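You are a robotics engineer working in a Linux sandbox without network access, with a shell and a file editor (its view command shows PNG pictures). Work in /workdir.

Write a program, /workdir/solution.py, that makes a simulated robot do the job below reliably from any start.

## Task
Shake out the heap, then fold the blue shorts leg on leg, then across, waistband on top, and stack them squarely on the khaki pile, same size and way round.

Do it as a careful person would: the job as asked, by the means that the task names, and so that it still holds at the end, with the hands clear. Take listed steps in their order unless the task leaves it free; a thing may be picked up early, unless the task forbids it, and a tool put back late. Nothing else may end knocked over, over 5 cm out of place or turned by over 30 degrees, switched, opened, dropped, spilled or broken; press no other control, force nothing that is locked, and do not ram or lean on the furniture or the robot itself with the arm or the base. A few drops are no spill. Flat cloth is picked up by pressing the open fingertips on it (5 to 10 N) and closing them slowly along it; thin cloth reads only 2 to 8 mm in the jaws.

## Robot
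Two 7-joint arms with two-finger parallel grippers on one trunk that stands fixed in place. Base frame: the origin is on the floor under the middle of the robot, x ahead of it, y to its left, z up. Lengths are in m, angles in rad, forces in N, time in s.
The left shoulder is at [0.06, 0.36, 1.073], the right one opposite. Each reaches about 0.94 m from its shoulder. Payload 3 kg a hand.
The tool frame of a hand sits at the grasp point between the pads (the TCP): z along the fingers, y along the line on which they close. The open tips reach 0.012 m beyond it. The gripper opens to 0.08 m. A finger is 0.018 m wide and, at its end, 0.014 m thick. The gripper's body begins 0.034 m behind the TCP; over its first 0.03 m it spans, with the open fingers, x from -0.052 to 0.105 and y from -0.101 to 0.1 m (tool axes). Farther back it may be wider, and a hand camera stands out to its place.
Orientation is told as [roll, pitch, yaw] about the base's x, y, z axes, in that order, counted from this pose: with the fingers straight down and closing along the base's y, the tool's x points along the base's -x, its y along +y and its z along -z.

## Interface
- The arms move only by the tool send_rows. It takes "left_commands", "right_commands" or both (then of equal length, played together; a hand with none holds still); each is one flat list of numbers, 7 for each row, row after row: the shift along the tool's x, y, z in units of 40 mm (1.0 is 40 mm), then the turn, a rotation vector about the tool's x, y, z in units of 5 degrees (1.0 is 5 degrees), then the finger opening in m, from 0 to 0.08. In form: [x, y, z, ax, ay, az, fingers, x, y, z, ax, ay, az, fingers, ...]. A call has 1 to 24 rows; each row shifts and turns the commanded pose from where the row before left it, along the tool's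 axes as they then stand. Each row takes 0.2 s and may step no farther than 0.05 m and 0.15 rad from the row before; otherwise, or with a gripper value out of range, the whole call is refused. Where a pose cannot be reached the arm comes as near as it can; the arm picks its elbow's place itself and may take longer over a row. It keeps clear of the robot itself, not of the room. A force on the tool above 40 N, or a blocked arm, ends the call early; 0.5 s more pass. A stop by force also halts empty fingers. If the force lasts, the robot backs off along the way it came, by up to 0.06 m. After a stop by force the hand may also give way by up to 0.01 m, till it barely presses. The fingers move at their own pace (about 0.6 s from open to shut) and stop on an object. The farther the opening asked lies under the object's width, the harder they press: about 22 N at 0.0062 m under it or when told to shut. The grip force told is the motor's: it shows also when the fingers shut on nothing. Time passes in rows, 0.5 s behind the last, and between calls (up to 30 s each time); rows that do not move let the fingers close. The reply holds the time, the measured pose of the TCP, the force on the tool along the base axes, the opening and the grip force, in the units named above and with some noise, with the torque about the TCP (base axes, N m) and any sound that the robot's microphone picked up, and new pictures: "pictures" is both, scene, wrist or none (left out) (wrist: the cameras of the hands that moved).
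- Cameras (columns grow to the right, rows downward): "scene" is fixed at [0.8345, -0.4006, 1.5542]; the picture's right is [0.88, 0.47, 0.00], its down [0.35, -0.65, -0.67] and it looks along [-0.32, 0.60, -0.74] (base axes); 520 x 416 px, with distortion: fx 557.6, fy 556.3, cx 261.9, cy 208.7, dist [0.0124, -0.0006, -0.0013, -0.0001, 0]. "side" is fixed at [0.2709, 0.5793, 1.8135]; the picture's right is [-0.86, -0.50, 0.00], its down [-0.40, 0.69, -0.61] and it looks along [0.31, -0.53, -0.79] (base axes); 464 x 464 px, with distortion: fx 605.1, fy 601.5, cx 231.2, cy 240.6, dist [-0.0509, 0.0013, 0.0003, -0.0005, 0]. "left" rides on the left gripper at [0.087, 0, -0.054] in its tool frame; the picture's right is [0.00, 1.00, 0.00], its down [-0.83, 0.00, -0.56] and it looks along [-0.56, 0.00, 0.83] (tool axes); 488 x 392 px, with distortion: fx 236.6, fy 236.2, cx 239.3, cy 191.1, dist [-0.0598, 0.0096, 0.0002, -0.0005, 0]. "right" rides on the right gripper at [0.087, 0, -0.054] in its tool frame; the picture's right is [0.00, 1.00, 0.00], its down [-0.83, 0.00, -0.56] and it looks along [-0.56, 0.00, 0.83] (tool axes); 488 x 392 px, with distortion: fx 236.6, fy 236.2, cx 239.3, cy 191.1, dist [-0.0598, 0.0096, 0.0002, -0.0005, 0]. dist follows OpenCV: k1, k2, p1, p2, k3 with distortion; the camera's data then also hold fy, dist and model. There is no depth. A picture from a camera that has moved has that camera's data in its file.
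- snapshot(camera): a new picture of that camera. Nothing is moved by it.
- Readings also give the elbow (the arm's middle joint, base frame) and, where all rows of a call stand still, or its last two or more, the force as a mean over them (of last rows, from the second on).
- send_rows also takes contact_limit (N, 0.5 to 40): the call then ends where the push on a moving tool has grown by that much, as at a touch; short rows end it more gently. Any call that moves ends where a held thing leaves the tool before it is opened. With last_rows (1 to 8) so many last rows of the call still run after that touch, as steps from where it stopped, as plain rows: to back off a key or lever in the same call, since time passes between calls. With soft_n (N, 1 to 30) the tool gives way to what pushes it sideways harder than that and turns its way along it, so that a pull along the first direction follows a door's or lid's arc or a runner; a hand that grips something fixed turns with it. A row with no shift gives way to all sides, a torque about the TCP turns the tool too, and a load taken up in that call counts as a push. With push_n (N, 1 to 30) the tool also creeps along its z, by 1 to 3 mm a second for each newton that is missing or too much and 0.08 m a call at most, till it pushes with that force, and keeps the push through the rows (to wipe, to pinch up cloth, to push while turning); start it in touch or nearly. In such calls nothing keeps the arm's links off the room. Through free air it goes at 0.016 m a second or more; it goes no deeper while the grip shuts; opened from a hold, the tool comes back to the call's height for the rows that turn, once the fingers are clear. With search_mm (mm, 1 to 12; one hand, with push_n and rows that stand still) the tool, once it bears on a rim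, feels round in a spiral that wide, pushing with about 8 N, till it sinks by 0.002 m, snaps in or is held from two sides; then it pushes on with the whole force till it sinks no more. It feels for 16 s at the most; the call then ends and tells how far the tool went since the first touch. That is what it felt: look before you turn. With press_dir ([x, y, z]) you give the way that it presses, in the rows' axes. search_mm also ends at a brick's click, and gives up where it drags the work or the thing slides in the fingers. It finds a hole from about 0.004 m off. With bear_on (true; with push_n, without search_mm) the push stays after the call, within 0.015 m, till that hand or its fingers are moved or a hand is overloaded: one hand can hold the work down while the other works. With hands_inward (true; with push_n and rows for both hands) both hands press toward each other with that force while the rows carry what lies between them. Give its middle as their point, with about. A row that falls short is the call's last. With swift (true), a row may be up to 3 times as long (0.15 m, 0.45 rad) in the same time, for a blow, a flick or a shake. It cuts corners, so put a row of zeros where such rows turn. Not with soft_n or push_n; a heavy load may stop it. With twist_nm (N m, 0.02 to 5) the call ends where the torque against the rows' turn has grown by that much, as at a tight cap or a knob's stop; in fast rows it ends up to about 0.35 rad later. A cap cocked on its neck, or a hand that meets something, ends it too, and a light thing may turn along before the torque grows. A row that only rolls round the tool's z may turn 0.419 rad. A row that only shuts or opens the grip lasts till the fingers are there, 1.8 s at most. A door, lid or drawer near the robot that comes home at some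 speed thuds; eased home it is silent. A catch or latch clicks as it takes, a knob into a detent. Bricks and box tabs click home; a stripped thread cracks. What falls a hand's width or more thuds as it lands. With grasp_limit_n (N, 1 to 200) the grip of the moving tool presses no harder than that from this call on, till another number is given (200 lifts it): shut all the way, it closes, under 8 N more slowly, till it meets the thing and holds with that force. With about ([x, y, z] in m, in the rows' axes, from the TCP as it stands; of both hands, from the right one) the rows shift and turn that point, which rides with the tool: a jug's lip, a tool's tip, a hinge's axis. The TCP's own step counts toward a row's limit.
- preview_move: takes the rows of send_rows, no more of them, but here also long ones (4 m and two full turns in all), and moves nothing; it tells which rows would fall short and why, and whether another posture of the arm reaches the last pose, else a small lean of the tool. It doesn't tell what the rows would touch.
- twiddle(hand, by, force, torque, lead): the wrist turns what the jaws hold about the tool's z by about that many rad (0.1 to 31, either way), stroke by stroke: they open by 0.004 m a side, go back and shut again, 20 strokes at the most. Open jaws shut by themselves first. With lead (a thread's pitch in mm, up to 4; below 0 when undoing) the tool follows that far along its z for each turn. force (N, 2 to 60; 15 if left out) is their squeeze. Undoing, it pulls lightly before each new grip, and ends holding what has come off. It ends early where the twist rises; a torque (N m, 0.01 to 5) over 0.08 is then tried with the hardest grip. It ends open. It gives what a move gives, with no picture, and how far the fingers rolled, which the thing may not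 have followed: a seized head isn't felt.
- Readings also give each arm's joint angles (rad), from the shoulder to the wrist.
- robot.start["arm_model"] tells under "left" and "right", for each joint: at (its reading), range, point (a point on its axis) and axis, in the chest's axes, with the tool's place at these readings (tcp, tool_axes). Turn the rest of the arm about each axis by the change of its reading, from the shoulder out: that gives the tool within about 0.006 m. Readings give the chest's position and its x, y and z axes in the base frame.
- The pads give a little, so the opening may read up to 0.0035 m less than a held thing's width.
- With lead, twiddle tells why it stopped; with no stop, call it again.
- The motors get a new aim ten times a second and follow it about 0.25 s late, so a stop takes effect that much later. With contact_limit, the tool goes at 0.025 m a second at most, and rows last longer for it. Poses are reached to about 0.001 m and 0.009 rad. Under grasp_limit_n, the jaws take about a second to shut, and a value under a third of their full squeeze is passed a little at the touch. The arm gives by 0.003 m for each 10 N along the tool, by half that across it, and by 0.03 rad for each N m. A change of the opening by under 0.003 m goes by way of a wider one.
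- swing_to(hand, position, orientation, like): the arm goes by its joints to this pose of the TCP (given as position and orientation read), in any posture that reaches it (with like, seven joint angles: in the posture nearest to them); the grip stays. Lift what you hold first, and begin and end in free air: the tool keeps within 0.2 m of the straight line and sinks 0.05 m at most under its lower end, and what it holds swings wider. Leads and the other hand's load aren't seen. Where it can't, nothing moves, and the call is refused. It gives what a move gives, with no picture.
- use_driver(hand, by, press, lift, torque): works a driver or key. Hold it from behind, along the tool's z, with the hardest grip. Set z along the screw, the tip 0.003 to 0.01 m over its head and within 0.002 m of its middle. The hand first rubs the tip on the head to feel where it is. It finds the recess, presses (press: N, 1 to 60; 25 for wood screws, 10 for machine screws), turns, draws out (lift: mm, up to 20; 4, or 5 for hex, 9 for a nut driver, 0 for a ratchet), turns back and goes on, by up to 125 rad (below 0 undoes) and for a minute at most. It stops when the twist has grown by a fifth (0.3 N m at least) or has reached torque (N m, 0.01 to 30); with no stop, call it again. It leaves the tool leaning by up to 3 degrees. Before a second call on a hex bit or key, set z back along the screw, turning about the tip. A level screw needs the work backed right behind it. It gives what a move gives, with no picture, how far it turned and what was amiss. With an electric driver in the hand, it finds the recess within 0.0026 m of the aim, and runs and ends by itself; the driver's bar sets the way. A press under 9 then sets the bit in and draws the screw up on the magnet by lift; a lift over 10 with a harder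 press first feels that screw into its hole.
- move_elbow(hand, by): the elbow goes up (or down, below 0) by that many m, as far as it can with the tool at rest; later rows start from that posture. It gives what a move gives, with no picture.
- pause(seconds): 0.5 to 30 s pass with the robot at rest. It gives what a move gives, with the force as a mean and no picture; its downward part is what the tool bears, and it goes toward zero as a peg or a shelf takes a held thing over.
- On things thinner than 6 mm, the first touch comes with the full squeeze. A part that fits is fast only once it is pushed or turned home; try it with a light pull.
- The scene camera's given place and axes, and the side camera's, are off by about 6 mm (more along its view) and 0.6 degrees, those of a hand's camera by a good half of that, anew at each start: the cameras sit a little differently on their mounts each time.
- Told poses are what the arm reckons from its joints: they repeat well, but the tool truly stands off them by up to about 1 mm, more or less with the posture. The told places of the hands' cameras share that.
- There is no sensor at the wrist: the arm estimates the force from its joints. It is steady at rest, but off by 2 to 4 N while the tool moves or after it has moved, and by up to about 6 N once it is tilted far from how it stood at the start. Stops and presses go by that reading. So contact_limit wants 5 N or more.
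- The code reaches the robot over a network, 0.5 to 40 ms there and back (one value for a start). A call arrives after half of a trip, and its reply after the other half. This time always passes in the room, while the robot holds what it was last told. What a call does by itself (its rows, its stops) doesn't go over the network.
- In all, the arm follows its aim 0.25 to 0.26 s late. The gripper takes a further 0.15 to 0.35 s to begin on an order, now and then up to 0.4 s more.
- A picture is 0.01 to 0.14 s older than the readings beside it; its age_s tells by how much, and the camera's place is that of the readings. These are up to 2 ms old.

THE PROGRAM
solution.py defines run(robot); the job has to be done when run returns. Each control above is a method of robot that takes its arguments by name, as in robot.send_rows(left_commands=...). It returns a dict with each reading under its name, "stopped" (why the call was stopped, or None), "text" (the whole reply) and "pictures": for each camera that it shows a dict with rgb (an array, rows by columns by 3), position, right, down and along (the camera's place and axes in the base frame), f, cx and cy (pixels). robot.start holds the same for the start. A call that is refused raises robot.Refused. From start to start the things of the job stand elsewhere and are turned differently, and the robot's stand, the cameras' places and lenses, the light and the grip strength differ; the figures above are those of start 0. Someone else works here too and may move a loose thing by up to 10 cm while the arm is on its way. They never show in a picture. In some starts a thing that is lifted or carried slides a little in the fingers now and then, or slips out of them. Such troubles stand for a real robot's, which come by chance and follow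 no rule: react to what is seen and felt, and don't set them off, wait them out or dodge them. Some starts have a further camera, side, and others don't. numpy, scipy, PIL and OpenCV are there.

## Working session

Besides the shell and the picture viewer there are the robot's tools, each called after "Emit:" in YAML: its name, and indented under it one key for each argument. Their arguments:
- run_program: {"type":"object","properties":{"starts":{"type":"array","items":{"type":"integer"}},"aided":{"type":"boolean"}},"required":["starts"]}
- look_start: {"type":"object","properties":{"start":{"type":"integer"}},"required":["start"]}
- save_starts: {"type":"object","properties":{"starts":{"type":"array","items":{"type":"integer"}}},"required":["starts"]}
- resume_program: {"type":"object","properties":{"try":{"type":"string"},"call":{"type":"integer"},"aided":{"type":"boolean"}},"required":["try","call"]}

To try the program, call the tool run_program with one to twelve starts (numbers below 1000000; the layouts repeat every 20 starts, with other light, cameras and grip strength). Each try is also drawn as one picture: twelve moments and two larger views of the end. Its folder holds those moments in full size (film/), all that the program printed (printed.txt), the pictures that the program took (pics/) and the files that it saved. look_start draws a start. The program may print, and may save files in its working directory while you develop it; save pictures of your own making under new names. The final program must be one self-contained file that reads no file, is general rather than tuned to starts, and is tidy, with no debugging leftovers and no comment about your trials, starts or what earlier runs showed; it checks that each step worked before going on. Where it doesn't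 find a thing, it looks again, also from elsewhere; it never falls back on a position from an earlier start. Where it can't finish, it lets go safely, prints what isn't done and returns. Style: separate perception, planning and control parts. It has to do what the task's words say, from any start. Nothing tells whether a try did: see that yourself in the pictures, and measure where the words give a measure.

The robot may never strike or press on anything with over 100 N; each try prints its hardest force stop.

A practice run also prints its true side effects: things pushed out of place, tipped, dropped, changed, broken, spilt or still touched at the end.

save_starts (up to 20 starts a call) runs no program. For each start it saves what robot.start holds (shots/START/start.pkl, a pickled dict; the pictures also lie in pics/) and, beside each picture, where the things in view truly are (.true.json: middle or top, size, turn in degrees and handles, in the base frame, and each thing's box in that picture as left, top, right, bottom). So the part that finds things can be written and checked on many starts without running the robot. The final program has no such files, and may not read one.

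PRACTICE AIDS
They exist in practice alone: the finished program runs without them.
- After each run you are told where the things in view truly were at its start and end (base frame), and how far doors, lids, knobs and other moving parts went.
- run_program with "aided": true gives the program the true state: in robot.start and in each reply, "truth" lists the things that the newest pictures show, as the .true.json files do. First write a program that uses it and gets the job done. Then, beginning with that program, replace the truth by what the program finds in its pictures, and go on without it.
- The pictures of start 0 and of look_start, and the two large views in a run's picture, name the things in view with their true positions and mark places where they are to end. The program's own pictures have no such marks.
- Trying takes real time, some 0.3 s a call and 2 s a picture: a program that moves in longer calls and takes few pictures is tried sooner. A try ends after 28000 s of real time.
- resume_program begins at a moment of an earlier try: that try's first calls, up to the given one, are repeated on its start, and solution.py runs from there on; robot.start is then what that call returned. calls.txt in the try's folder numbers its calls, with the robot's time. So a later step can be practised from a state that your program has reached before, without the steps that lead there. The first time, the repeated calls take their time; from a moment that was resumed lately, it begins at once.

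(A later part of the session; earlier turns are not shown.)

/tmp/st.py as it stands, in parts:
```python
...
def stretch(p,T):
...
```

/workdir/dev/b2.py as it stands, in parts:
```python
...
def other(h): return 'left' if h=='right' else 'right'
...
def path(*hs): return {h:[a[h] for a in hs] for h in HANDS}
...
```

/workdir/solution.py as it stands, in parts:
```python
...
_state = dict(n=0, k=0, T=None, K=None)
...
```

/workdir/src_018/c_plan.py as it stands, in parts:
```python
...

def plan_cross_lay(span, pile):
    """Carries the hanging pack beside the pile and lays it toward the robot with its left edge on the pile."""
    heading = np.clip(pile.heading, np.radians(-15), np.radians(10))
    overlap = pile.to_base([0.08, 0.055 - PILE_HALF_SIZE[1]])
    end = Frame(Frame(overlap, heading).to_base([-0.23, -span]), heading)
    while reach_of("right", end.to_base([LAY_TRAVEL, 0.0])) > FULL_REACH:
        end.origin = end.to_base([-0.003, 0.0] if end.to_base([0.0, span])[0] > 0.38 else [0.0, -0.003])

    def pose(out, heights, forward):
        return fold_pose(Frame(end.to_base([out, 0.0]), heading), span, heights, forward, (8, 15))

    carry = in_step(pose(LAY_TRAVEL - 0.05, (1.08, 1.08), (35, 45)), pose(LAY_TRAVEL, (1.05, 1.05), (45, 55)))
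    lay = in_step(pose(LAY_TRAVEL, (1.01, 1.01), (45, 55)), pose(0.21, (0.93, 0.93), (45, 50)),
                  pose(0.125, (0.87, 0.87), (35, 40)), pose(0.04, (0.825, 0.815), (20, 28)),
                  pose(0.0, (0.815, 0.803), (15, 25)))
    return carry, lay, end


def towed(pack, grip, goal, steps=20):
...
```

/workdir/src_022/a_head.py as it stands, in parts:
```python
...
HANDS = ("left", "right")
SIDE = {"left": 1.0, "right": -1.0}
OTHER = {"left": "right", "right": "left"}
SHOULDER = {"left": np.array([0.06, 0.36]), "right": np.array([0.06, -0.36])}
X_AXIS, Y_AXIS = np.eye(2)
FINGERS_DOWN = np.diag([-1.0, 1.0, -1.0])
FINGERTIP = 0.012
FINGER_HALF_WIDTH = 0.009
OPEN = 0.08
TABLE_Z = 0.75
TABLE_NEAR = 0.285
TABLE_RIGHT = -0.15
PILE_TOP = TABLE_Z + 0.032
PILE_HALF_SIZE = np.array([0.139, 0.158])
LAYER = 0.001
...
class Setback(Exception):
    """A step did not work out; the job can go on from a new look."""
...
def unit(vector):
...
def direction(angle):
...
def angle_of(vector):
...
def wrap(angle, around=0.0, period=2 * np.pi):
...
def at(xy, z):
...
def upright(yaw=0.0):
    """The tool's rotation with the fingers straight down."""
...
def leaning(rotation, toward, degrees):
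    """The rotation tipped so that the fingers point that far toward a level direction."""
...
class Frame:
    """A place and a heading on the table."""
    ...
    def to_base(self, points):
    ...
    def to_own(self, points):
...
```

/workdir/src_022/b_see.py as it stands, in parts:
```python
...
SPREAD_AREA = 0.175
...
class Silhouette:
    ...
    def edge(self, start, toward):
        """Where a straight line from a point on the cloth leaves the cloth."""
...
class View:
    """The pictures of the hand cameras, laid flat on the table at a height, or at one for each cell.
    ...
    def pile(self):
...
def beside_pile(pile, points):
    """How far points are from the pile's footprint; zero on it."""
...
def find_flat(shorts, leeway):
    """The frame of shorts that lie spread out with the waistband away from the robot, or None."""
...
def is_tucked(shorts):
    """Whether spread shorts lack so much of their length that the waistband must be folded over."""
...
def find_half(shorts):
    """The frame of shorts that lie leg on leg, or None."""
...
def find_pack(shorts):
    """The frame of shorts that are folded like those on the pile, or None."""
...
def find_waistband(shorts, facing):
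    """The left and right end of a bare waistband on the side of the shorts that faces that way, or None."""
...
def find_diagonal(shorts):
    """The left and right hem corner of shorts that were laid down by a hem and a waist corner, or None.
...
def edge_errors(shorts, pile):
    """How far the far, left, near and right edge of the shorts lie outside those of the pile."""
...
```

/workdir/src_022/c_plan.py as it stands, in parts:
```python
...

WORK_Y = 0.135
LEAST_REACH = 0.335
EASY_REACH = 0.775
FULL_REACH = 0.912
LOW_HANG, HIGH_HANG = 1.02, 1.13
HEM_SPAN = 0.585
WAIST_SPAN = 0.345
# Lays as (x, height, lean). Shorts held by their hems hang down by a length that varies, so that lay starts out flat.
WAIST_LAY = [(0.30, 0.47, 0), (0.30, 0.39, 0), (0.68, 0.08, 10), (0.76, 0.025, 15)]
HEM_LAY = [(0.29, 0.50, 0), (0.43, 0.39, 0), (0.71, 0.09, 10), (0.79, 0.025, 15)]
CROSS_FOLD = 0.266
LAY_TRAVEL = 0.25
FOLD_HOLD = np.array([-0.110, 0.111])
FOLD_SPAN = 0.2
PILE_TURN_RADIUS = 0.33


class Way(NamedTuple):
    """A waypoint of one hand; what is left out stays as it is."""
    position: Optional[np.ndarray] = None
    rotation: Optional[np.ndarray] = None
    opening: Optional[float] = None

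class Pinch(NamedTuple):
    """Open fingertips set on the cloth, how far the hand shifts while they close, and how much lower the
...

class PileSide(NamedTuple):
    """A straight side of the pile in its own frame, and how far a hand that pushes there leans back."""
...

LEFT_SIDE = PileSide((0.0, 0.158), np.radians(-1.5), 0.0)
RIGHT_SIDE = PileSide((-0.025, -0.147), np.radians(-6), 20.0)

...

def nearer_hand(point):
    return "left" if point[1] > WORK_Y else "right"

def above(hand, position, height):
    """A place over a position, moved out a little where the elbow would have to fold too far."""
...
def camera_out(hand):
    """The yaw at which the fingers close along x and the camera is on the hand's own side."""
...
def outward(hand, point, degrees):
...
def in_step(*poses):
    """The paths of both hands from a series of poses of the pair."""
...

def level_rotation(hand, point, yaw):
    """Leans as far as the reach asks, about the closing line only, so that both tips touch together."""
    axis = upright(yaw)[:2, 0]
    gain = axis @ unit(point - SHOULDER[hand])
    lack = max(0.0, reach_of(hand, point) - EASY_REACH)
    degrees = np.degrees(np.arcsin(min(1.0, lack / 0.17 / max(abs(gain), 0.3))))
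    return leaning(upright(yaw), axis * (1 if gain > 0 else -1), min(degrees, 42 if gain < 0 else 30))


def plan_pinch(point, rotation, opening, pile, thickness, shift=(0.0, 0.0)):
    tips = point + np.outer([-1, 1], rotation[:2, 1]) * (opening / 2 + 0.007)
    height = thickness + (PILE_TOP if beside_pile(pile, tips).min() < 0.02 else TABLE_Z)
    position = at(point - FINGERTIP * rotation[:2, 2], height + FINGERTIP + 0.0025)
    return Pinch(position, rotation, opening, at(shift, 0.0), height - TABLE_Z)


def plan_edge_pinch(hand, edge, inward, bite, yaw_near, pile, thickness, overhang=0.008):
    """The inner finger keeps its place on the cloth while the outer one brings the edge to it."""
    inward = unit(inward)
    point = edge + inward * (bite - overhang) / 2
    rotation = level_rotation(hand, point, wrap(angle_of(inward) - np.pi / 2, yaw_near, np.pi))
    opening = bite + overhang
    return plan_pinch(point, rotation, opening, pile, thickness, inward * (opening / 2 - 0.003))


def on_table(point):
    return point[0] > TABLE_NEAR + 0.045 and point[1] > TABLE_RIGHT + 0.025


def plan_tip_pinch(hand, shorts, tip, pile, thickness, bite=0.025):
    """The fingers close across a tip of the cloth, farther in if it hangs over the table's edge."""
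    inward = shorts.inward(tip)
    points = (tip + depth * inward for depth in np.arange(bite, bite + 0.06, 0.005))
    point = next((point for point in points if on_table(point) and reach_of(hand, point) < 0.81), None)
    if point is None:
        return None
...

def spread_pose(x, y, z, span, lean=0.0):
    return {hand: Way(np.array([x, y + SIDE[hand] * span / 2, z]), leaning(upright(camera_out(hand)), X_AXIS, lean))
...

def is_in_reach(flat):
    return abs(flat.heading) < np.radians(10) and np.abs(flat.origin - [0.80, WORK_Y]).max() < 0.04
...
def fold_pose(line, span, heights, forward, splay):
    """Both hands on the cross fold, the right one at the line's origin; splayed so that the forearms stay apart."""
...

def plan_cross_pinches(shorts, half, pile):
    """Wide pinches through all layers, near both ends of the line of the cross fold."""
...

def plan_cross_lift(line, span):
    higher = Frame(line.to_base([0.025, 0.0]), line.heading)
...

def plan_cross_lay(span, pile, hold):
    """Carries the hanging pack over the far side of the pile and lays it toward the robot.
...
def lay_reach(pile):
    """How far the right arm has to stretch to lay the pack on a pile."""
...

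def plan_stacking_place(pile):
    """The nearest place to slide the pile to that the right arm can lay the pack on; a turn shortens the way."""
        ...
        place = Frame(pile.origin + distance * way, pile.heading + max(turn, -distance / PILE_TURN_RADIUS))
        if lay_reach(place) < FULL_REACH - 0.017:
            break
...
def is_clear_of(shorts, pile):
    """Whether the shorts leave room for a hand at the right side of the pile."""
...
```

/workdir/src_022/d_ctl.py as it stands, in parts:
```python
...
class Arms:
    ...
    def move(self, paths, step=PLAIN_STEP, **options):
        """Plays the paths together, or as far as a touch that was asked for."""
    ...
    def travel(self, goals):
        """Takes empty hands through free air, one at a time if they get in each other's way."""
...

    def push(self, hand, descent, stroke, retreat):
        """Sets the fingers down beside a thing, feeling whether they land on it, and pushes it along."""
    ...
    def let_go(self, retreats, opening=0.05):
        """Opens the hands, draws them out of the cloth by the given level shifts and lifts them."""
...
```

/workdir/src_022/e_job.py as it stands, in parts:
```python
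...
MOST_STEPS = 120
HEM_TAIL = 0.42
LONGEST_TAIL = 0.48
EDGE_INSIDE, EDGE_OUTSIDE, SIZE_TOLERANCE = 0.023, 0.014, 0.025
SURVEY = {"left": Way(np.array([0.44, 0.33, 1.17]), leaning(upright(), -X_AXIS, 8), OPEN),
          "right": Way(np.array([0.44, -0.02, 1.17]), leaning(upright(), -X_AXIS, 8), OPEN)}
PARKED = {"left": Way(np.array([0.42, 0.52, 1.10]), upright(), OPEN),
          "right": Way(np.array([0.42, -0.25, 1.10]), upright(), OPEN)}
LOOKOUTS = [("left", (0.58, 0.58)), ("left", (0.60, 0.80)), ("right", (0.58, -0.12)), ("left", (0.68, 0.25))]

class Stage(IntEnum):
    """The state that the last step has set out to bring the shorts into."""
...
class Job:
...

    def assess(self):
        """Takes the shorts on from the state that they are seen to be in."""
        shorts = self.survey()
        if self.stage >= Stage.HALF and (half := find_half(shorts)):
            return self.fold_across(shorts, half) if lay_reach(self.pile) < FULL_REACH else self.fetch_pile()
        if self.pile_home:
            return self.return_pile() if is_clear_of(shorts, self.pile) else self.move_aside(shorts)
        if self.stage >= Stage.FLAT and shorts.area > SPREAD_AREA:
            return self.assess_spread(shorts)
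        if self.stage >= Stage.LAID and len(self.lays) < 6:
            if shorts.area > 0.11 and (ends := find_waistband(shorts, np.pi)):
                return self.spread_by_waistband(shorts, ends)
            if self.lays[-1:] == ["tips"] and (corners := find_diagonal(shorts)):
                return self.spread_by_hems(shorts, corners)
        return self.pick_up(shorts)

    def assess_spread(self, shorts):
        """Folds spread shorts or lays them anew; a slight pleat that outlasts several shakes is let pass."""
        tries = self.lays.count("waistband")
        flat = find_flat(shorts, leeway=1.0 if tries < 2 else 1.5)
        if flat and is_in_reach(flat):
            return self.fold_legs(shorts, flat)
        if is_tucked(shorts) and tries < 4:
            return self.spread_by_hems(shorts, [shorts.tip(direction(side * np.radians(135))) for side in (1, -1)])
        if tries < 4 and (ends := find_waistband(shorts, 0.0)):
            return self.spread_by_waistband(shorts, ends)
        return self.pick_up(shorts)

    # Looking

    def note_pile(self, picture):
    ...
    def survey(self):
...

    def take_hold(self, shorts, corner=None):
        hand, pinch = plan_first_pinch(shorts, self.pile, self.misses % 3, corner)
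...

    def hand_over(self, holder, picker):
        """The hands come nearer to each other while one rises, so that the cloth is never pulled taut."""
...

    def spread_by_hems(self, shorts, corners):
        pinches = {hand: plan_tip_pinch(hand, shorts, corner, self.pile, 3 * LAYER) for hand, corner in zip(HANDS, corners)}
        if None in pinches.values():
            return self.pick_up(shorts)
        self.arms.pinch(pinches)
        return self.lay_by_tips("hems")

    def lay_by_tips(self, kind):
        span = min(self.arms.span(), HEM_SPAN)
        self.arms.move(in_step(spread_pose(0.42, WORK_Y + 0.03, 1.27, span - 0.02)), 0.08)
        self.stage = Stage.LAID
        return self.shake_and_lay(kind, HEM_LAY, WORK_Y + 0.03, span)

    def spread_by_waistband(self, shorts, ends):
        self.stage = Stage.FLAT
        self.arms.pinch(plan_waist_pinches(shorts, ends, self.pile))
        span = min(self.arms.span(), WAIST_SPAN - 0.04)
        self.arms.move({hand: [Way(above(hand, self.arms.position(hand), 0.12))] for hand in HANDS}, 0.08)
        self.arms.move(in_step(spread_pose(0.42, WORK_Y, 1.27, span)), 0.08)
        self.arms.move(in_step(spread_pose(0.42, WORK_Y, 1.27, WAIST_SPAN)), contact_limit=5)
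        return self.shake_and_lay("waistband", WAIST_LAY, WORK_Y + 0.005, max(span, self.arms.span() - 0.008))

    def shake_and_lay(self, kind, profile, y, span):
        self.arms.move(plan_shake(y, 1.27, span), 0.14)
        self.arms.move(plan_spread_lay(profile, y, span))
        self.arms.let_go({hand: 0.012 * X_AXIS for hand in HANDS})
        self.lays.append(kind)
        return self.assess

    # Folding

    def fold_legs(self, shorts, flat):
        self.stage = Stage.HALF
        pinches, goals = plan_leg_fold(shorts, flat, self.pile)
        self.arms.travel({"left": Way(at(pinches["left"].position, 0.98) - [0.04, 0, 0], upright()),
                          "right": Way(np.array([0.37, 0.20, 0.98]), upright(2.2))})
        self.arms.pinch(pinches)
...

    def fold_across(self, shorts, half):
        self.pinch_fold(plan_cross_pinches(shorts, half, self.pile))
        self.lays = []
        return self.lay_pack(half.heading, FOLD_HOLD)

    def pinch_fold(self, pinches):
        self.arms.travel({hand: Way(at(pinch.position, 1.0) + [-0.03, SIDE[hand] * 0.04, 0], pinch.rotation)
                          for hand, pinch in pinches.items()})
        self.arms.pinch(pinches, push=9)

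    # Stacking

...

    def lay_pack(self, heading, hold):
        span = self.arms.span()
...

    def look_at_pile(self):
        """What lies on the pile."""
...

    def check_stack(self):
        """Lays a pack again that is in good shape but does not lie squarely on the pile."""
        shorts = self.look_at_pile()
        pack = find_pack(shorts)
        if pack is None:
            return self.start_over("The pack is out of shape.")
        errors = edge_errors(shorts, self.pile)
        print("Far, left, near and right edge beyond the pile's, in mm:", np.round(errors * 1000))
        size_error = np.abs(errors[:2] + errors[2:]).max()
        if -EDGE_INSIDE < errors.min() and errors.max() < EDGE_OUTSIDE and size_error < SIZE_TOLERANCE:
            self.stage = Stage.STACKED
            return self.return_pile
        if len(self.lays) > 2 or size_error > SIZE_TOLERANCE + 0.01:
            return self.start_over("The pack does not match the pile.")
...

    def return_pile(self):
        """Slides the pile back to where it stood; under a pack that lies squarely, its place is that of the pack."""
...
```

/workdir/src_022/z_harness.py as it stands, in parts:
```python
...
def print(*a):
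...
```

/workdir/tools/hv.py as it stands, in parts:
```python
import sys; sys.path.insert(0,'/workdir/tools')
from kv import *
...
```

View /workdir/view/a.png

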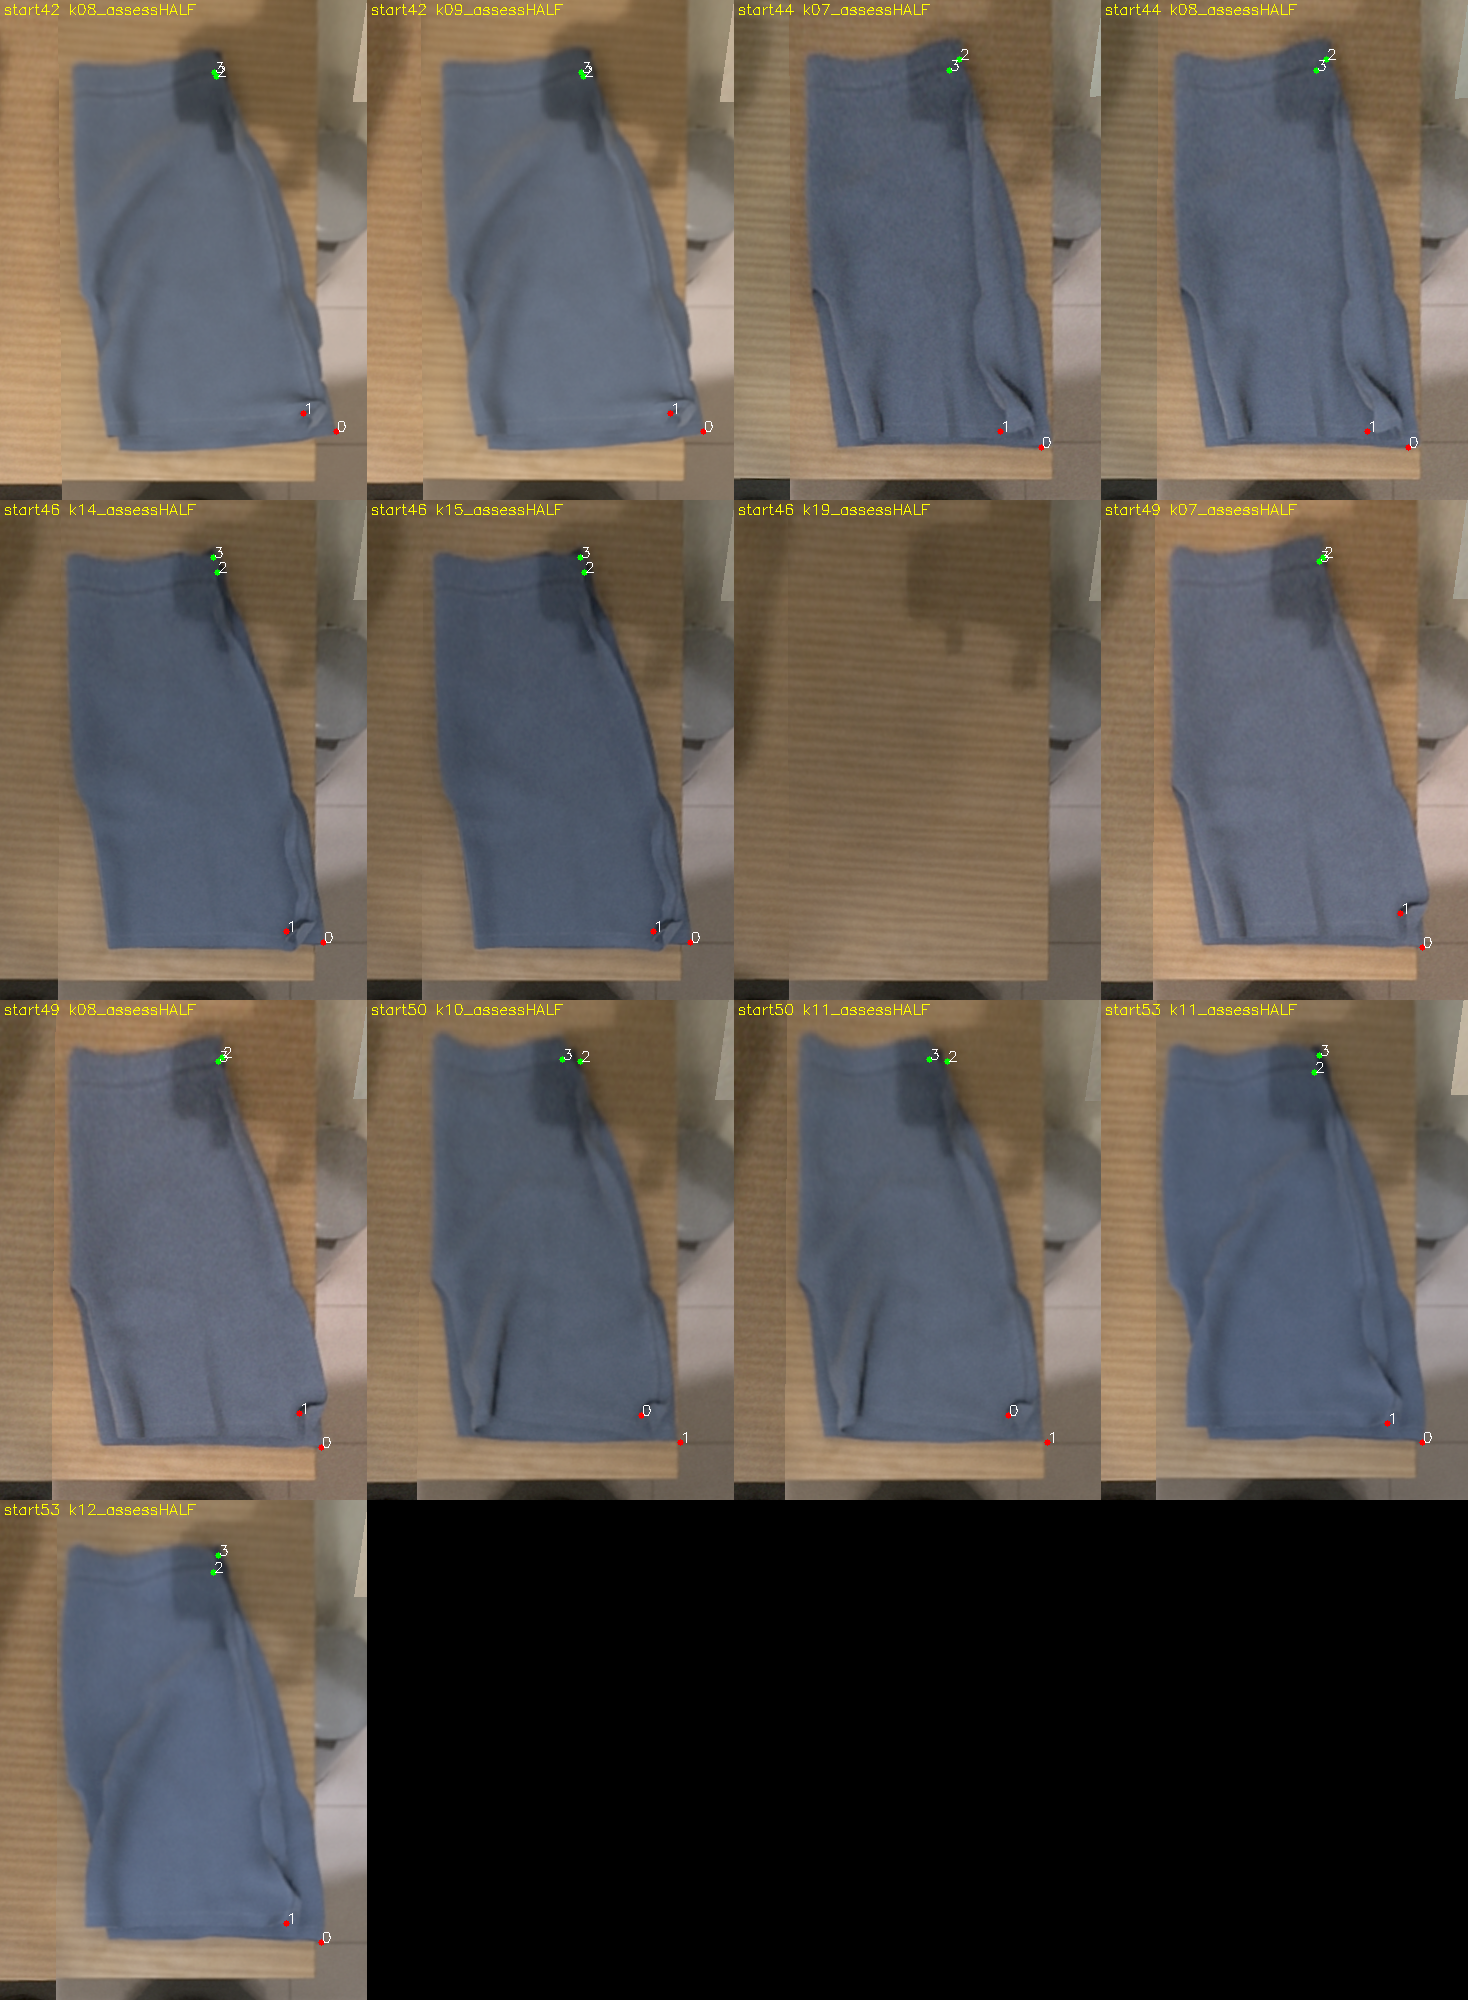

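```bash
cd /workdir; cat > /tmp/e1.py <<'EOF'
import sys; sys.path.insert(0,'/workdir/tools')
from ed import *
sub(A,'''SHOULDER = {"left": np.array([0.06, 0.36]), "right": np.array([0.06, -0.36])}
''','''SHOULDER = {"left": np.array([0.06, 0.36]), "right": np.array([0.06, -0.36])}
SHOULDER_Z = 1.073
HAND_LENGTH, WRIST_OFFSET = 0.21, 0.088
''')
between(C,'WORK_Y = 0.135','class Way(','''WORK_Y = 0.135
LEAST_REACH = 0.335
LEAST_STRETCH, FULL_STRETCH = 0.205, 0.712
HEM_SPAN = 0.55
WAIST_SPAN = 0.345
# Leans in degrees, in the order of choice; below zero the camera's side dips toward the table.
LEANS = (0, 6, -6, 12, -12, 18, -18, 26, 34)
# The way of a hand that trails the shorts over the table, as (x, y, z, lean).
TRAILS = {"left": [(0.46, -0.02, 1.52, 55), (0.48, -0.08, 1.43, 47), (0.49, 0.05, 1.25, 20), (0.50, 0.45, 1.11, 0)],
          "right": [(0.42, 0.24, 1.52, 55), (0.43, 0.30, 1.43, 47), (0.46, 0.18, 1.25, 20), (0.50, -0.17, 1.11, 0)]}
SHAKE_CENTRE = np.array([0.42, WORK_Y, 1.27])
FLAPS = 2 * [(0.07, 0.0, 0.05), (-0.03, 0.0, -0.04)] + 2 * [(0.0, 0.06, 0.02), (0.0, -0.06, -0.02)]
BILLOWS = [(0.16, 0.0, 0.04), (-0.02, 0.0, 0.0), (0.16, 0.0, 0.04)]
CROSS_FOLD = 0.261
LAY_TRAVEL = 0.25
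FOLD_HOLD = np.array([-0.112, 0.106])
FOLD_SLANT = np.radians(-1.2)
FOLD_SPAN = 0.2
PILE_TURN_RADIUS = 0.33


''')
sub(C,'''class PileSide(''','''class Lay(NamedTuple):
    """How shorts in both hands are shaken, as shifts of the pair, and laid down, as (x, height, lean)."""
    strokes: list
    profile: list
    y: float


class PileSide(''')
sub(C,'''LEFT_SIDE = PileSide(''','''# Shorts held by two tips hang down unevenly and have to stop swinging before they touch the table.
BY_TIPS = Lay(FLAPS, 8 * [(0.29, 0.50, 0)] + [(0.30, 0.41, 0), (0.71, 0.09, 10), (0.79, 0.025, 15)], WORK_Y + 0.012)
BY_WAIST = Lay(FLAPS + BILLOWS, [(0.30, 0.47, 0), (0.30, 0.39, 0), (0.68, 0.08, 10), (0.76, 0.025, 15)], WORK_Y + 0.005)
LEFT_SIDE = PileSide(''')
between(C,'def nearer_hand(','def above(','''def stretch(hand, position, rotation):
    """How far the wrist joint is from the shoulder in a pose of the tool."""
    flange = position - HAND_LENGTH * rotation[:, 2] - at(SHOULDER[hand], SHOULDER_Z)
    along = flange @ rotation[:, 2]
    return np.hypot(along, np.linalg.norm(flange - along * rotation[:, 2]) - WRIST_OFFSET)


''')
between(C,'def level_rotation(','def plan_edge_pinch(','''def level_rotation(hand, point, yaw):
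    """The least lean that brings a point in reach, about the closing line, so that both tips touch together."""
    def lack(rotation):
        value = stretch(hand, at(point, TABLE_Z + FINGERTIP), rotation)
        return max(0.0, value - FULL_STRETCH, LEAST_STRETCH - value)

    return min((leaning(upright(yaw), upright(yaw)[:2, 0], degrees) for degrees in LEANS), key=lack)


def fingertips(point, rotation, opening):
    return point[:2] + np.outer([-1, 1], rotation[:2, 1]) * (opening / 2 + 0.007)


def plan_pinch(point, rotation, opening, pile, thickness, shift=(0.0, 0.0)):
    over_pile = beside_pile(pile, fingertips(point, rotation, opening)).min() < PILE_CLEARANCE
    height = thickness + (PILE_TOP if over_pile else TABLE_Z)
    position = at(point - FINGERTIP * rotation[:2, 2], height + FINGERTIP + 0.0025)
    return Pinch(position, rotation, opening, at(shift, 0.0), height - TABLE_Z)


def is_sound(hand, pinch, pile):
    """Whether the arm gets there and both fingertips bear on the table, or both on the pile."""
    tips = fingertips(pinch.position + FINGERTIP * pinch.rotation[:, 2], pinch.rotation, pinch.opening)
    on_table = (tips > [TABLE_NEAR + 0.012, TABLE_RIGHT + 0.005]).all()
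    level = beside_pile(pile, tips).min() > PILE_CLEARANCE or (np.abs(pile.to_own(tips)) < PILE_HALF_SIZE - 0.02).all()
    return on_table and level and LEAST_STRETCH <= stretch(hand, pinch.position, pinch.rotation) <= FULL_STRETCH + 0.001


def first_sound(hand, options, pile, thickness):
    """The first sound pinch among options given as (point, yaw, opening), or None."""
    pinches = (plan_pinch(point, level_rotation(hand, point, yaw), opening, pile, thickness) for point, yaw, opening in options)
    return next((pinch for pinch in pinches if is_sound(hand, pinch, pile)), None)


''')
sub(C,'PILE_TURN_RADIUS = 0.33\n','PILE_TURN_RADIUS = 0.33\nPILE_CLEARANCE = 0.018\n')
between(C,'def on_table(','def spread_pose(','''def plan_tip_pinch(hand, shorts, tip, pile, thickness, bite=0.025, turns=(-1.57, 1.57)):
    """The fingers close across a tip of the cloth; at an edge of the table or the pile, askew or farther in.

    The turns bound the yaw, counted from that of camera_out toward the robot's front.
    """
    inward, side = shorts.inward(tip), SIDE[hand]
    across = side * wrap(angle_of(inward) - camera_out(hand), 0.0, np.pi)
    options = [(tip + (bite + deeper) * inward, camera_out(hand) + side * np.clip(across + askew, *turns), opening)
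               for deeper in (0.0, 0.01, 0.02, 0.035, 0.05) for opening in (0.06, 0.045) for askew in (0.0, 0.5, -0.5, 1.0, -1.0)]
    return first_sound(hand, options, pile, thickness)


def plan_first_pinch(shorts, pile, misses):
    """The hand and the pinch for the most outlying tip that can be reached."""
    tips = sorted((shorts.tip(direction(angle)) for angle in np.radians(np.arange(0, 360, 15))),
                  key=lambda tip: -np.linalg.norm(tip - shorts.middle))
    for tip in tips[4 * misses:] + list(shorts.points[::200]):
        for hand in ("right", "left") if tip[1] < WORK_Y + 0.1 else ("left",):
            if pinch := plan_tip_pinch(hand, shorts, tip, pile, 0.02, 0.035 + 0.015 * misses):
                return hand, pinch
    raise Setback("no part of the shorts is in reach")


def plan_trail(hand, lower):
    """Lifts the shorts clear, then draws them to the hand's own side so that their lowest tip trails out."""
    drops = (0.0, lower / 2, lower, lower)
    return [Way(np.array([x, y, z - drop]), outward(hand, (x, y), lean)) for (x, y, z, lean), drop in zip(TRAILS[hand], drops)]


def plan_tail_pinch(hand, shorts, pile):
    """The pinch for the trailing tip of shorts that the other hand holds up."""
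    pinch = plan_tip_pinch(hand, shorts, shorts.tip(SIDE[hand] * Y_AXIS), pile, 4 * LAYER, turns=(-0.6, 0.9))
    if pinch is None:
        raise Setback("the tip of the shorts does not lie free on the table")
    return pinch


def plan_waist_pinch(hand, shorts, end, other_end, pile):
    """The outer finger stands just beyond the waistband, so that none of it is left to flop over."""
    along = unit(other_end - end)
    inward = np.array([-along[1], along[0]])
    inward *= np.sign(inward @ (shorts.middle - end))
    yaw = wrap(angle_of(along), camera_out(hand))
    options = [(shorts.edge(end + offset * along + 0.02 * inward, -inward) + depth * inward, yaw, 0.05)
               for offset in (0.02, 0.035, 0.05) for depth in (0.019, 0.03, 0.042)]
    return first_sound(hand, options, pile, 2 * LAYER)


''')
between(C,'def spread_pose(','def is_in_reach(','''def spread_pose(centre, span, lean=0.0):
    return {hand: Way(centre + np.array([0, SIDE[hand] * span / 2, 0]), leaning(upright(camera_out(hand)), X_AXIS, lean))
            for hand in HANDS}


def plan_shake(lay, span):
    """Flaps the hanging shorts to and fro and from side to side, which opens edges that have curled in."""
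    return in_step(*(spread_pose(SHAKE_CENTRE + stroke, span) for stroke in lay.strokes + [(0.0, 0.0, 0.0)]))


def plan_spread_lay(lay, span):
    """Sets the lower edge down at the table's near side and lays the rest away from the robot."""
    return in_step(*(spread_pose((x, lay.y, TABLE_Z + height), span, lean) for x, height, lean in lay.profile))


''')
between(C,'def plan_cross_pinches(','def plan_cross_lift(','''def plan_cross_line(shorts, half):
    """The line of the cross fold, slanted so that the hem corner comes to lie as far out as the pile is wide."""
    hem = half.to_own(shorts.tip(-half.left - 0.3 * half.ahead))
    slant = (-hem[1] - 0.312) / (2 * (-hem[0] - CROSS_FOLD))
    return Frame(half.to_base([-CROSS_FOLD, -0.09]), half.heading + np.clip(slant, np.radians(-3.5), 0.0))


def plan_cross_pinches(shorts, line, pile):
    """Wide pinches through all layers, near both ends of the line of the cross fold."""
    rotations = fold_pose(line, 0.0, (0, 0), (0, 0), (6, 11))
    return {hand: plan_pinch(shorts.edge(line.origin, SIDE[hand] * line.left) - SIDE[hand] * 0.037 * line.left,
                             rotations[hand].rotation, 0.076, pile, 4 * LAYER, SIDE[hand] * 0.003 * line.ahead)
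            for hand in HANDS}


''')
between(C,'def plan_cross_lay(','def plan_stacking_place(','''def plan_cross_lay(span, pile):
    """Carries the hanging pack over the far side of the pile and lays it toward the robot."""
    def pose(out, height, forward):
        left_hand = Frame(pile.to_base(FOLD_HOLD + [out, 0.0]), pile.heading + FOLD_SLANT)
        return fold_pose(Frame(left_hand.to_base([0.0, -span]), left_hand.heading), span, (PILE_TOP + height,) * 2, forward, (8, 15))

    carry = in_step(pose(LAY_TRAVEL - 0.05, 0.32, (38, 52)), pose(LAY_TRAVEL, 0.30, (45, 55)))
    lay = in_step(pose(LAY_TRAVEL, 0.255, (45, 55)), pose(0.19, 0.18, (45, 50)), pose(0.115, 0.12, (35, 43)),
                  pose(0.04, 0.06, (20, 34)), pose(0.0, 0.036, (15, 30)))
    return carry, lay


def lay_stretch(pile):
    """How far the right arm has to stretch to lay the pack on a pile."""
    return max(stretch("right", *way[:2]) for paths in plan_cross_lay(FOLD_SPAN, pile) for way in paths["right"])


''')
sub(C,'if lay_reach(place) < FULL_REACH - 0.017:','if lay_stretch(place) < FULL_STRETCH - 0.018:')
EOF
python /tmp/e1.py; cat > /tmp/t1.py <<'EOF'
import sys,types,numpy as np
def load(d):
    src=''.join(open(f'/workdir/{d}/{n}.py').read() for n in('a_head','b_see','c_plan'))
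    mod=types.ModuleType(d); sys.modules[d]=mod; exec(compile(src,d,'exec'),mod.__dict__); return mod
s,o=load('src'),load('src_022')
for org,h in (((0.55,0.6),15),((0.49,0.55),-12),((0.49,0.6),10),((0.55,0.6),-12),((0.55,0.54),0)):
    p=s.Frame(np.array(org),np.radians(h)); a=o.plan_stacking_place(p); b=s.plan_stacking_place(p)
    print(org,h,'old',a.origin.round(3),round(np.degrees(a.heading)),round(s.lay_stretch(a),3),'new',b.origin.round(3),round(np.degrees(b.heading)),round(s.lay_stretch(b),3), b.to_base([[-.139,-.158],[.139,-.158]]).round(2).tolist())
    print('    ',[round(s.stretch('right',*w[:2]),3) for ps in s.plan_cross_lay(0.2,a) for w in ps['right']], 'old', [round(s.stretch('right',*w[:2]),3) for ps in o.plan_cross_lay(0.2,a,o.FOLD_HOLD) for w in ps['right']])
EOF
python /tmp/t1.py
```

```text
(0.55, 0.6) 15 old [0.553 0.41 ] -13 0.698 new [0.553 0.4  ] -13 0.69 [[0.38, 0.28], [0.65, 0.21]]
     [np.float64(0.686), np.float64(0.698), np.float64(0.694), np.float64(0.673), np.float64(0.656), np.float64(0.648), np.float64(0.645)] old [np.float64(0.698), np.float64(0.703), np.float64(0.699), np.float64(0.678), np.float64(0.661), np.float64(0.652), np.float64(0.649)]
(0.49, 0.55) -12 old [0.474 0.482] -14 0.716 new [0.469 0.457] -14 0.692 [[0.3, 0.34], [0.57, 0.27]]
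     [np.float64(0.711), np.float64(0.716), np.float64(0.712), np.float64(0.699), np.float64(0.691), np.float64(0.691), np.float64(0.692)] old [np.float64(0.72), np.float64(0.72), np.float64(0.715), np.float64(0.702), np.float64(0.694), np.float64(0.694), np.float64(0.696)]
(0.49, 0.6) 10 old [0.485 0.465] -13 0.707 new [0.485 0.45 ] -14 0.694 [[0.31, 0.33], [0.58, 0.26]]
     [np.float64(0.701), np.float64(0.707), np.float64(0.703), np.float64(0.688), np.float64(0.678), np.float64(0.676), np.float64(0.677)] old [np.float64(0.71), np.float64(0.711), np.float64(0.707), np.float64(0.692), np.float64(0.682), np.float64(0.68), np.float64(0.68)]
(0.55, 0.6) -12 old [0.515 0.449] -14 0.708 new [0.511 0.429] -14 0.689 [[0.34, 0.31], [0.61, 0.24]]
     [np.float64(0.7), np.float64(0.708), np.float64(0.704), np.float64(0.687), np.float64(0.676), np.float64(0.672), np.float64(0.672)] old [np.float64(0.71), np.float64(0.712), np.float64(0.708), np.float64(0.691), np.float64(0.68), np.float64(0.676), np.float64(0.676)]
(0.55, 0.54) 0 old [0.537 0.431] -14 0.705 new [0.535 0.416] -14 0.691 [[0.36, 0.3], [0.63, 0.23]]
     [np.float64(0.695), np.float64(0.705), np.float64(0.7), np.float64(0.682), np.float64(0.668), np.float64(0.663), np.float64(0.662)] old [np.float64(0.706), np.float64(0.709), np.float64(0.705), np.float64(0.686), np.float64(0.673), np.float64(0.667), np.float64(0.666)]
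```

```bash
cd /workdir; cat > /tmp/e2.py <<'EOF'
import sys; sys.path.insert(0,'/workdir/tools')
from ed import *
sub(C,'FULL_STRETCH - 0.018','FULL_STRETCH - 0.014')
sub(C,'RIGHT_SIDE = PileSide((-0.025, -0.147), np.radians(-6), 20.0)','RIGHT_SIDE = PileSide((-0.025, -0.147), np.radians(-6), 24.0)')
between(E,'HEM_TAIL = 0.42','SURVEY =','''SHORTEST_TAIL, CORNER_TAIL = 0.30, 0.42
EDGE_INSIDE, EDGE_OUTSIDE, SIZE_TOLERANCE = 0.025, 0.015, 0.025
''')
between(E,'PARKED =','LOOKOUTS','''PARKED = {"left": Way(np.array([0.42, 0.60, 1.10]), upright(), OPEN),
          "right": Way(np.array([0.42, -0.34, 1.10]), upright(), OPEN)}
''')
between(E,'    def assess(self):','    # Looking','''    def assess(self):
        """Takes the shorts on from the state that they are seen to be in."""
        shorts = self.survey()
        if self.stage >= Stage.HALF and (half := find_half(shorts)):
            return self.fold_across(shorts, half) if lay_stretch(self.pile) < FULL_STRETCH else self.fetch_pile()
        if self.pile_home:
            return self.return_pile() if is_clear_of(shorts, self.pile) else self.move_aside(shorts)
        if self.misses >= 2 or len(self.lays) >= 7:
            return self.pick_up(shorts)
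        if self.stage >= Stage.FLAT and shorts.area > SPREAD_AREA:
            return self.assess_spread(shorts)
        if self.stage >= Stage.LAID and shorts.area > 0.11 and (ends := find_waistband(shorts, np.pi)):
            return self.spread_by_waistband(shorts, ends)
        if self.stage == Stage.LAID and self.lays == ["tips"] and (corners := find_diagonal(shorts)):
            return self.spread_by_hems(shorts, corners)
        return self.pick_up(shorts)

    def assess_spread(self, shorts):
        """Folds spread shorts or lays them anew; a slight pleat that outlasts several shakes is let pass."""
        tries = self.lays.count("waistband")
        flat = find_flat(shorts, leeway=1.0 if tries < 2 else 1.5)
        if flat and is_in_reach(flat):
            return self.fold_legs(shorts, flat)
        if is_tucked(shorts) and tries < 4:
            return self.spread_by_hems(shorts, [shorts.tip(direction(side * np.radians(135))) for side in (1, -1)])
        if tries < 4 and (ends := find_waistband(shorts, 0.0)):
            return self.spread_by_waistband(shorts, ends)
        return self.pick_up(shorts)

''')
between(E,'    def take_hold(','    def hand_over(','''    def take_hold(self, shorts):
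        hand, pinch = plan_first_pinch(shorts, self.pile, self.misses % 3)
        self.stage, self.lays = Stage.HEAP, []
        self.arms.travel({OTHER[hand]: PARKED[OTHER[hand]], hand: Way(above(hand, pinch.position, 0.14), pinch.rotation)})
        self.arms.pinch({hand: pinch})

    def pick_up(self, shorts):
        self.take_hold(shorts)
        return self.shake_out()

    def shake_out(self):
        """Hands the shorts over by their lowest tip until they hang by two far corners, and lays them down."""
        holder, = self.arms.holding
        self.stage, self.lays = Stage.HEAP, []
        for handover in range(4):
            picker = OTHER[holder]
            shorts, tail = self.hang(holder, shake=handover == 0)
            by_corners = tail > CORNER_TAIL
            if tail < SHORTEST_TAIL:
                shorts, tail = self.hang(holder, shake=True, lower=0.11)
            self.arms.pinch({picker: plan_tail_pinch(picker, shorts, self.pile)})
            if by_corners or handover == 3:
                break
            self.hand_over(holder, picker)
            holder = picker
        return self.lay_by_tips("tips")

    def hang(self, holder, shake, lower=0.0):
        """Lets the shorts hang from one hand, trails them on the table and looks at them with the other."""
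        picker = OTHER[holder]
        top, *trail = plan_trail(holder, lower)
        clear = above(holder, self.arms.position(holder), 0.07)
        rise = at([np.clip(clear[0], 0.42, 0.58), clear[1]], max(clear[2], 1.0))
        self.arms.move({holder: [Way(clear), Way(rise), top], picker: [Way(), PARKED[picker]]}, 0.09)
        if shake:
            self.arms.move({holder: [Way(top.position - [0, 0, drop]) for drop in (0.13, 0, 0.13, 0)]}, 0.14)
        lookout = Way(np.array([0.42, WORK_Y + SIDE[picker] * 0.23, 1.05]))
        self.arms.move({holder: 3 * [Way()] + trail, picker: 5 * [Way()] + [lookout]}, 0.07)
        return self.look_at_tail(holder)

''')
between(E,'    def spread_by_hems(','    # Folding','''    def spread_by_hems(self, shorts, corners):
        pinches = {hand: plan_tip_pinch(hand, shorts, corner, self.pile, 3 * LAYER) for hand, corner in zip(HANDS, corners)}
        if None in pinches.values():
            return self.pick_up(shorts)
        self.arms.pinch(pinches)
        self.arms.lift(HANDS)
        return self.lay_by_tips("hems")

    def lay_by_tips(self, kind):
        span = min(self.arms.span(), HEM_SPAN)
        self.arms.move(in_step(spread_pose(SHAKE_CENTRE, span - 0.02)), 0.08)
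        self.stage = Stage.LAID
        return self.shake_and_lay(kind, BY_TIPS, span)

    def spread_by_waistband(self, shorts, ends):
        pinches = {hand: plan_waist_pinch(hand, shorts, end, other_end, self.pile)
                   for hand, end, other_end in zip(HANDS, ends, ends[::-1])}
        if None in pinches.values():
            return self.pick_up(shorts)
        self.stage = Stage.FLAT
        self.arms.pinch(pinches)
        span = min(self.arms.span(), WAIST_SPAN - 0.04)
        self.arms.lift(HANDS)
        self.arms.move(in_step(spread_pose(SHAKE_CENTRE, span)), 0.08)
        self.arms.move(in_step(spread_pose(SHAKE_CENTRE, WAIST_SPAN)), contact_limit=5)
        return self.shake_and_lay("waistband", BY_WAIST, max(span, self.arms.span() - 0.008))

    def shake_and_lay(self, kind, lay, span):
        self.arms.move(plan_shake(lay, span), 0.14)
        self.arms.move(plan_spread_lay(lay, span))
        self.arms.let_go({hand: 0.012 * X_AXIS for hand in HANDS})
        self.lays.append(kind)
        self.misses = 0
        return self.assess

''')
between(E,'    def fold_across(','    # Stacking','''    def fold_across(self, shorts, half):
        line = plan_cross_line(shorts, half)
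        pinches = plan_cross_pinches(shorts, line, self.pile)
        self.arms.travel({hand: Way(at(pinch.position, 1.0) + [-0.03, SIDE[hand] * 0.04, 0], pinch.rotation)
                          for hand, pinch in pinches.items()})
        self.arms.pinch(pinches, push=9)
        self.arms.move(plan_cross_lift(Frame(self.arms.position("right")[:2], line.heading), self.arms.span()))
        return self.lay_pack()

''')
between(E,'    def lay_pack(','    def look_at_pile(','''    def lay_pack(self):
        self.stage = Stage.PACK
        carry, lay = plan_cross_lay(self.arms.span(), self.pile)
        self.arms.move(carry)
        self.arms.move(lay, 0.04)
        self.arms.let_go({hand: -0.012 * self.pile.ahead for hand in HANDS})
        return self.check_stack

''')
between(E,'    def check_stack(','    def return_pile(','''    def check_stack(self):
        shorts = self.look_at_pile()
        if find_pack(shorts) is None:
            return self.start_over("The pack is out of shape.")
        errors = edge_errors(shorts, self.pile)
        print("Far, left, near and right edge beyond the pile's, in mm:", np.round(errors * 1000))
        size_error = np.abs(errors[:2] + errors[2:]).max()
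        if errors.min() < -EDGE_INSIDE or errors.max() > EDGE_OUTSIDE or size_error > SIZE_TOLERANCE:
            return self.start_over("The pack does not match the pile.")
        self.stage = Stage.STACKED
        return self.return_pile

''')
sub(D,'    def push(self,','''    def lift(self, hands):
        self.move({hand: [Way(above(hand, self.position(hand), 0.12))] for hand in hands}, 0.08)

    def push(self,''')
EOF
python /tmp/e2.py; cat > /tmp/t2.py <<'EOF'
import sys; sys.path.insert(0,'/workdir/tools')
src=open('/workdir/tools/mock.py').read().rsplit('mod.run',1)[0]; exec(src)
s=mod
Mock.snapshot=lambda self,camera: None
s.Job.look_at_tail=lambda self,h: (None,0.4)
job=s.Job(Mock()); job.pile=s.Frame(np.array([0.52,0.57]),0.0); job.arms.travel(s.SURVEY)
sh=s.View(list(P('022_start42/k01_assessHEAP').values())).shorts
job.take_hold(sh)
for lower in (0,0.11):
  for h in ('right','left'):
    print('HANG',h,lower); job.arms.holding={h}; job.hang(h,True,lower)
    print([round(s.stretch(h,*w[:2]),3) for w in s.plan_trail(h,lower)])
    o=s.OTHER[h]; pt=np.array([0.5,job.arms.position(h)[1]-s.SIDE[h]*0.42]); job.arms.pinch({o:s.plan_pinch(pt,s.upright(s.camera_out(o)),0.06,job.pile,0.004)})
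    job.hand_over(h,o)
print('LAY'); job.lay_by_tips('tips')
EOF
python /tmp/t2.py; python tools/mock2.py | grep -E "==|!!|PLACE|Error|swing"
```

```text
1  l5 [0.44 0.33 1.17] g0.080 r5 [ 0.44 -0.02  1.17] g0.080 []
2  l5 [0.42 0.6  1.1 ] g0.080 r5 [0.531 0.02  0.924] g0.080 []
3  r4 [0.531 0.02  0.784] g0.060 []
4  r1 [0.531 0.02  0.764] g0.060 ['contact_limit']
5  r8 [0.531 0.02  0.764] g0.000 ['push_n']
HANG right 0
6  l10 [0.42 0.6  1.1 ] g0.080 r10 [0.42  0.24  1.522] g0.000 []
7  r4 [0.42  0.24  1.522] g0.000 []
8  l15 [0.42  0.365 1.05 ] g0.080 r15 [ 0.5   -0.17   1.112] g0.000 []
[np.float64(0.688), np.float64(0.696), np.float64(0.622), np.float64(0.463)]
9  l9 [0.5   0.25  0.768] g0.060 []
10  l8 [0.5   0.25  0.768] g0.000 ['push_n']
11  l3 [0.5   0.25  0.968] g0.000 r3 [ 0.5   -0.14   1.002] g0.000 []
12  r4 [ 0.5   -0.14   1.082] g0.080 []
HANG left 0
13  l14 [ 0.46  -0.02   1.522] g0.000 r14 [ 0.42  -0.34   1.102] g0.080 []
14  l4 [ 0.46  -0.02   1.522] g0.000 []
15  l16 [0.5   0.45  1.112] g0.000 r16 [ 0.42  -0.095  1.052] g0.080 []
[np.float64(0.595), np.float64(0.588), np.float64(0.509), np.float64(0.438)]
16  r9 [0.5  0.03 0.77] g0.060 []
17  r8 [0.5  0.03 0.77] g0.000 ['push_n']
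18  l3 [0.5   0.42  1.002] g0.000 r3 [0.5  0.03 0.97] g0.000 []
19  l4 [0.5   0.42  1.082] g0.080 []
HANG right 0.11
20  l13 [0.42  0.6   1.102] g0.080 r13 [0.42  0.24  1.522] g0.000 []
21  r4 [0.42  0.24  1.522] g0.000 []
22  l16 [0.42  0.365 1.052] g0.080 r16 [ 0.5   -0.17   1.002] g0.000 []
[np.float64(0.688), np.float64(0.663), np.float64(0.568), np.float64(0.415)]
23  l9 [0.5  0.25 0.77] g0.060 []
24  l8 [0.5  0.25 0.77] g0.000 ['push_n']
25  l3 [0.5  0.25 0.97] g0.000 r3 [ 0.5   -0.14   1.002] g0.000 []
26  r4 [ 0.5   -0.14   1.082] g0.080 []
HANG left 0.11
27  l14 [ 0.46  -0.02   1.522] g0.000 r14 [ 0.42  -0.34   1.102] g0.080 []
28  l4 [ 0.46  -0.02   1.522] g0.000 []
29  l17 [0.5   0.45  1.002] g0.000 r17 [ 0.42  -0.095  1.052] g0.080 []
[np.float64(0.595), np.float64(0.548), np.float64(0.443), np.float64(0.386)]
30  r9 [0.5  0.03 0.77] g0.060 []
31  r8 [0.5  0.03 0.77] g0.000 ['push_n']
32  l3 [0.5   0.42  1.002] g0.000 r3 [0.5  0.03 0.97] g0.000 []
33  l4 [0.5   0.42  1.082] g0.080 []
LAY
34  l5 [0.42  0.328 1.272] g0.080 r5 [ 0.42  -0.058  1.272] g0.000 []
35  l9 [0.42  0.338 1.272] g0.080 r9 [ 0.42  -0.068  1.272] g0.000 []
36  l24 [0.737 0.35  0.82 ] g0.080 r24 [ 0.737 -0.056  0.82 ] g0.000 []
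37  l2 [0.79  0.35  0.777] g0.080 r2 [ 0.79  -0.056  0.777] g0.000 []
38  l5 [0.802 0.35  0.885] g0.080 r5 [ 0.802 -0.056  0.885] g0.080 []
===== (0.55, 0.6) 15
PLACE [0.553 0.405] -13.0 [[0.38, 0.28], [0.65, 0.22]]
===== (0.49, 0.55) -12
PLACE [0.47  0.462] -14.0 [[0.3, 0.34], [0.57, 0.28]]
===== (0.49, 0.6) 10
PLACE [0.485 0.45 ] -14.0 [[0.31, 0.33], [0.58, 0.26]]
```

```bash
cd /workdir; cat > dev/stop1.py <<'EOF'
def _STOP(name, job):
    t = job.arms.reading['clock']
    if name == 'check_stack': _state['stacked'] = True
    if name in ('pick_up', 'spread_by_waistband', 'spread_by_hems') and _state.get('stacked'): return True
    return t > dict(pick_up=200, shake_out=220, spread_by_hems=260, spread_by_waistband=290, fold_legs=320, fold_across=350).get(name, 1e9)
EOF
tools/mk.sh "$(cat dev/stop1.py)"; rm -rf src_023; cp -r src src_023; python -m pyflakes solution.py 2>/dev/null; grep -n "lay_reach\|FULL_REACH\|EASY_REACH\|nearer_hand\|HEM_LAY\|LOW_HANG\|plan_hang\|on_table(" solution.py
```

```text
1251 ../solution.py
```

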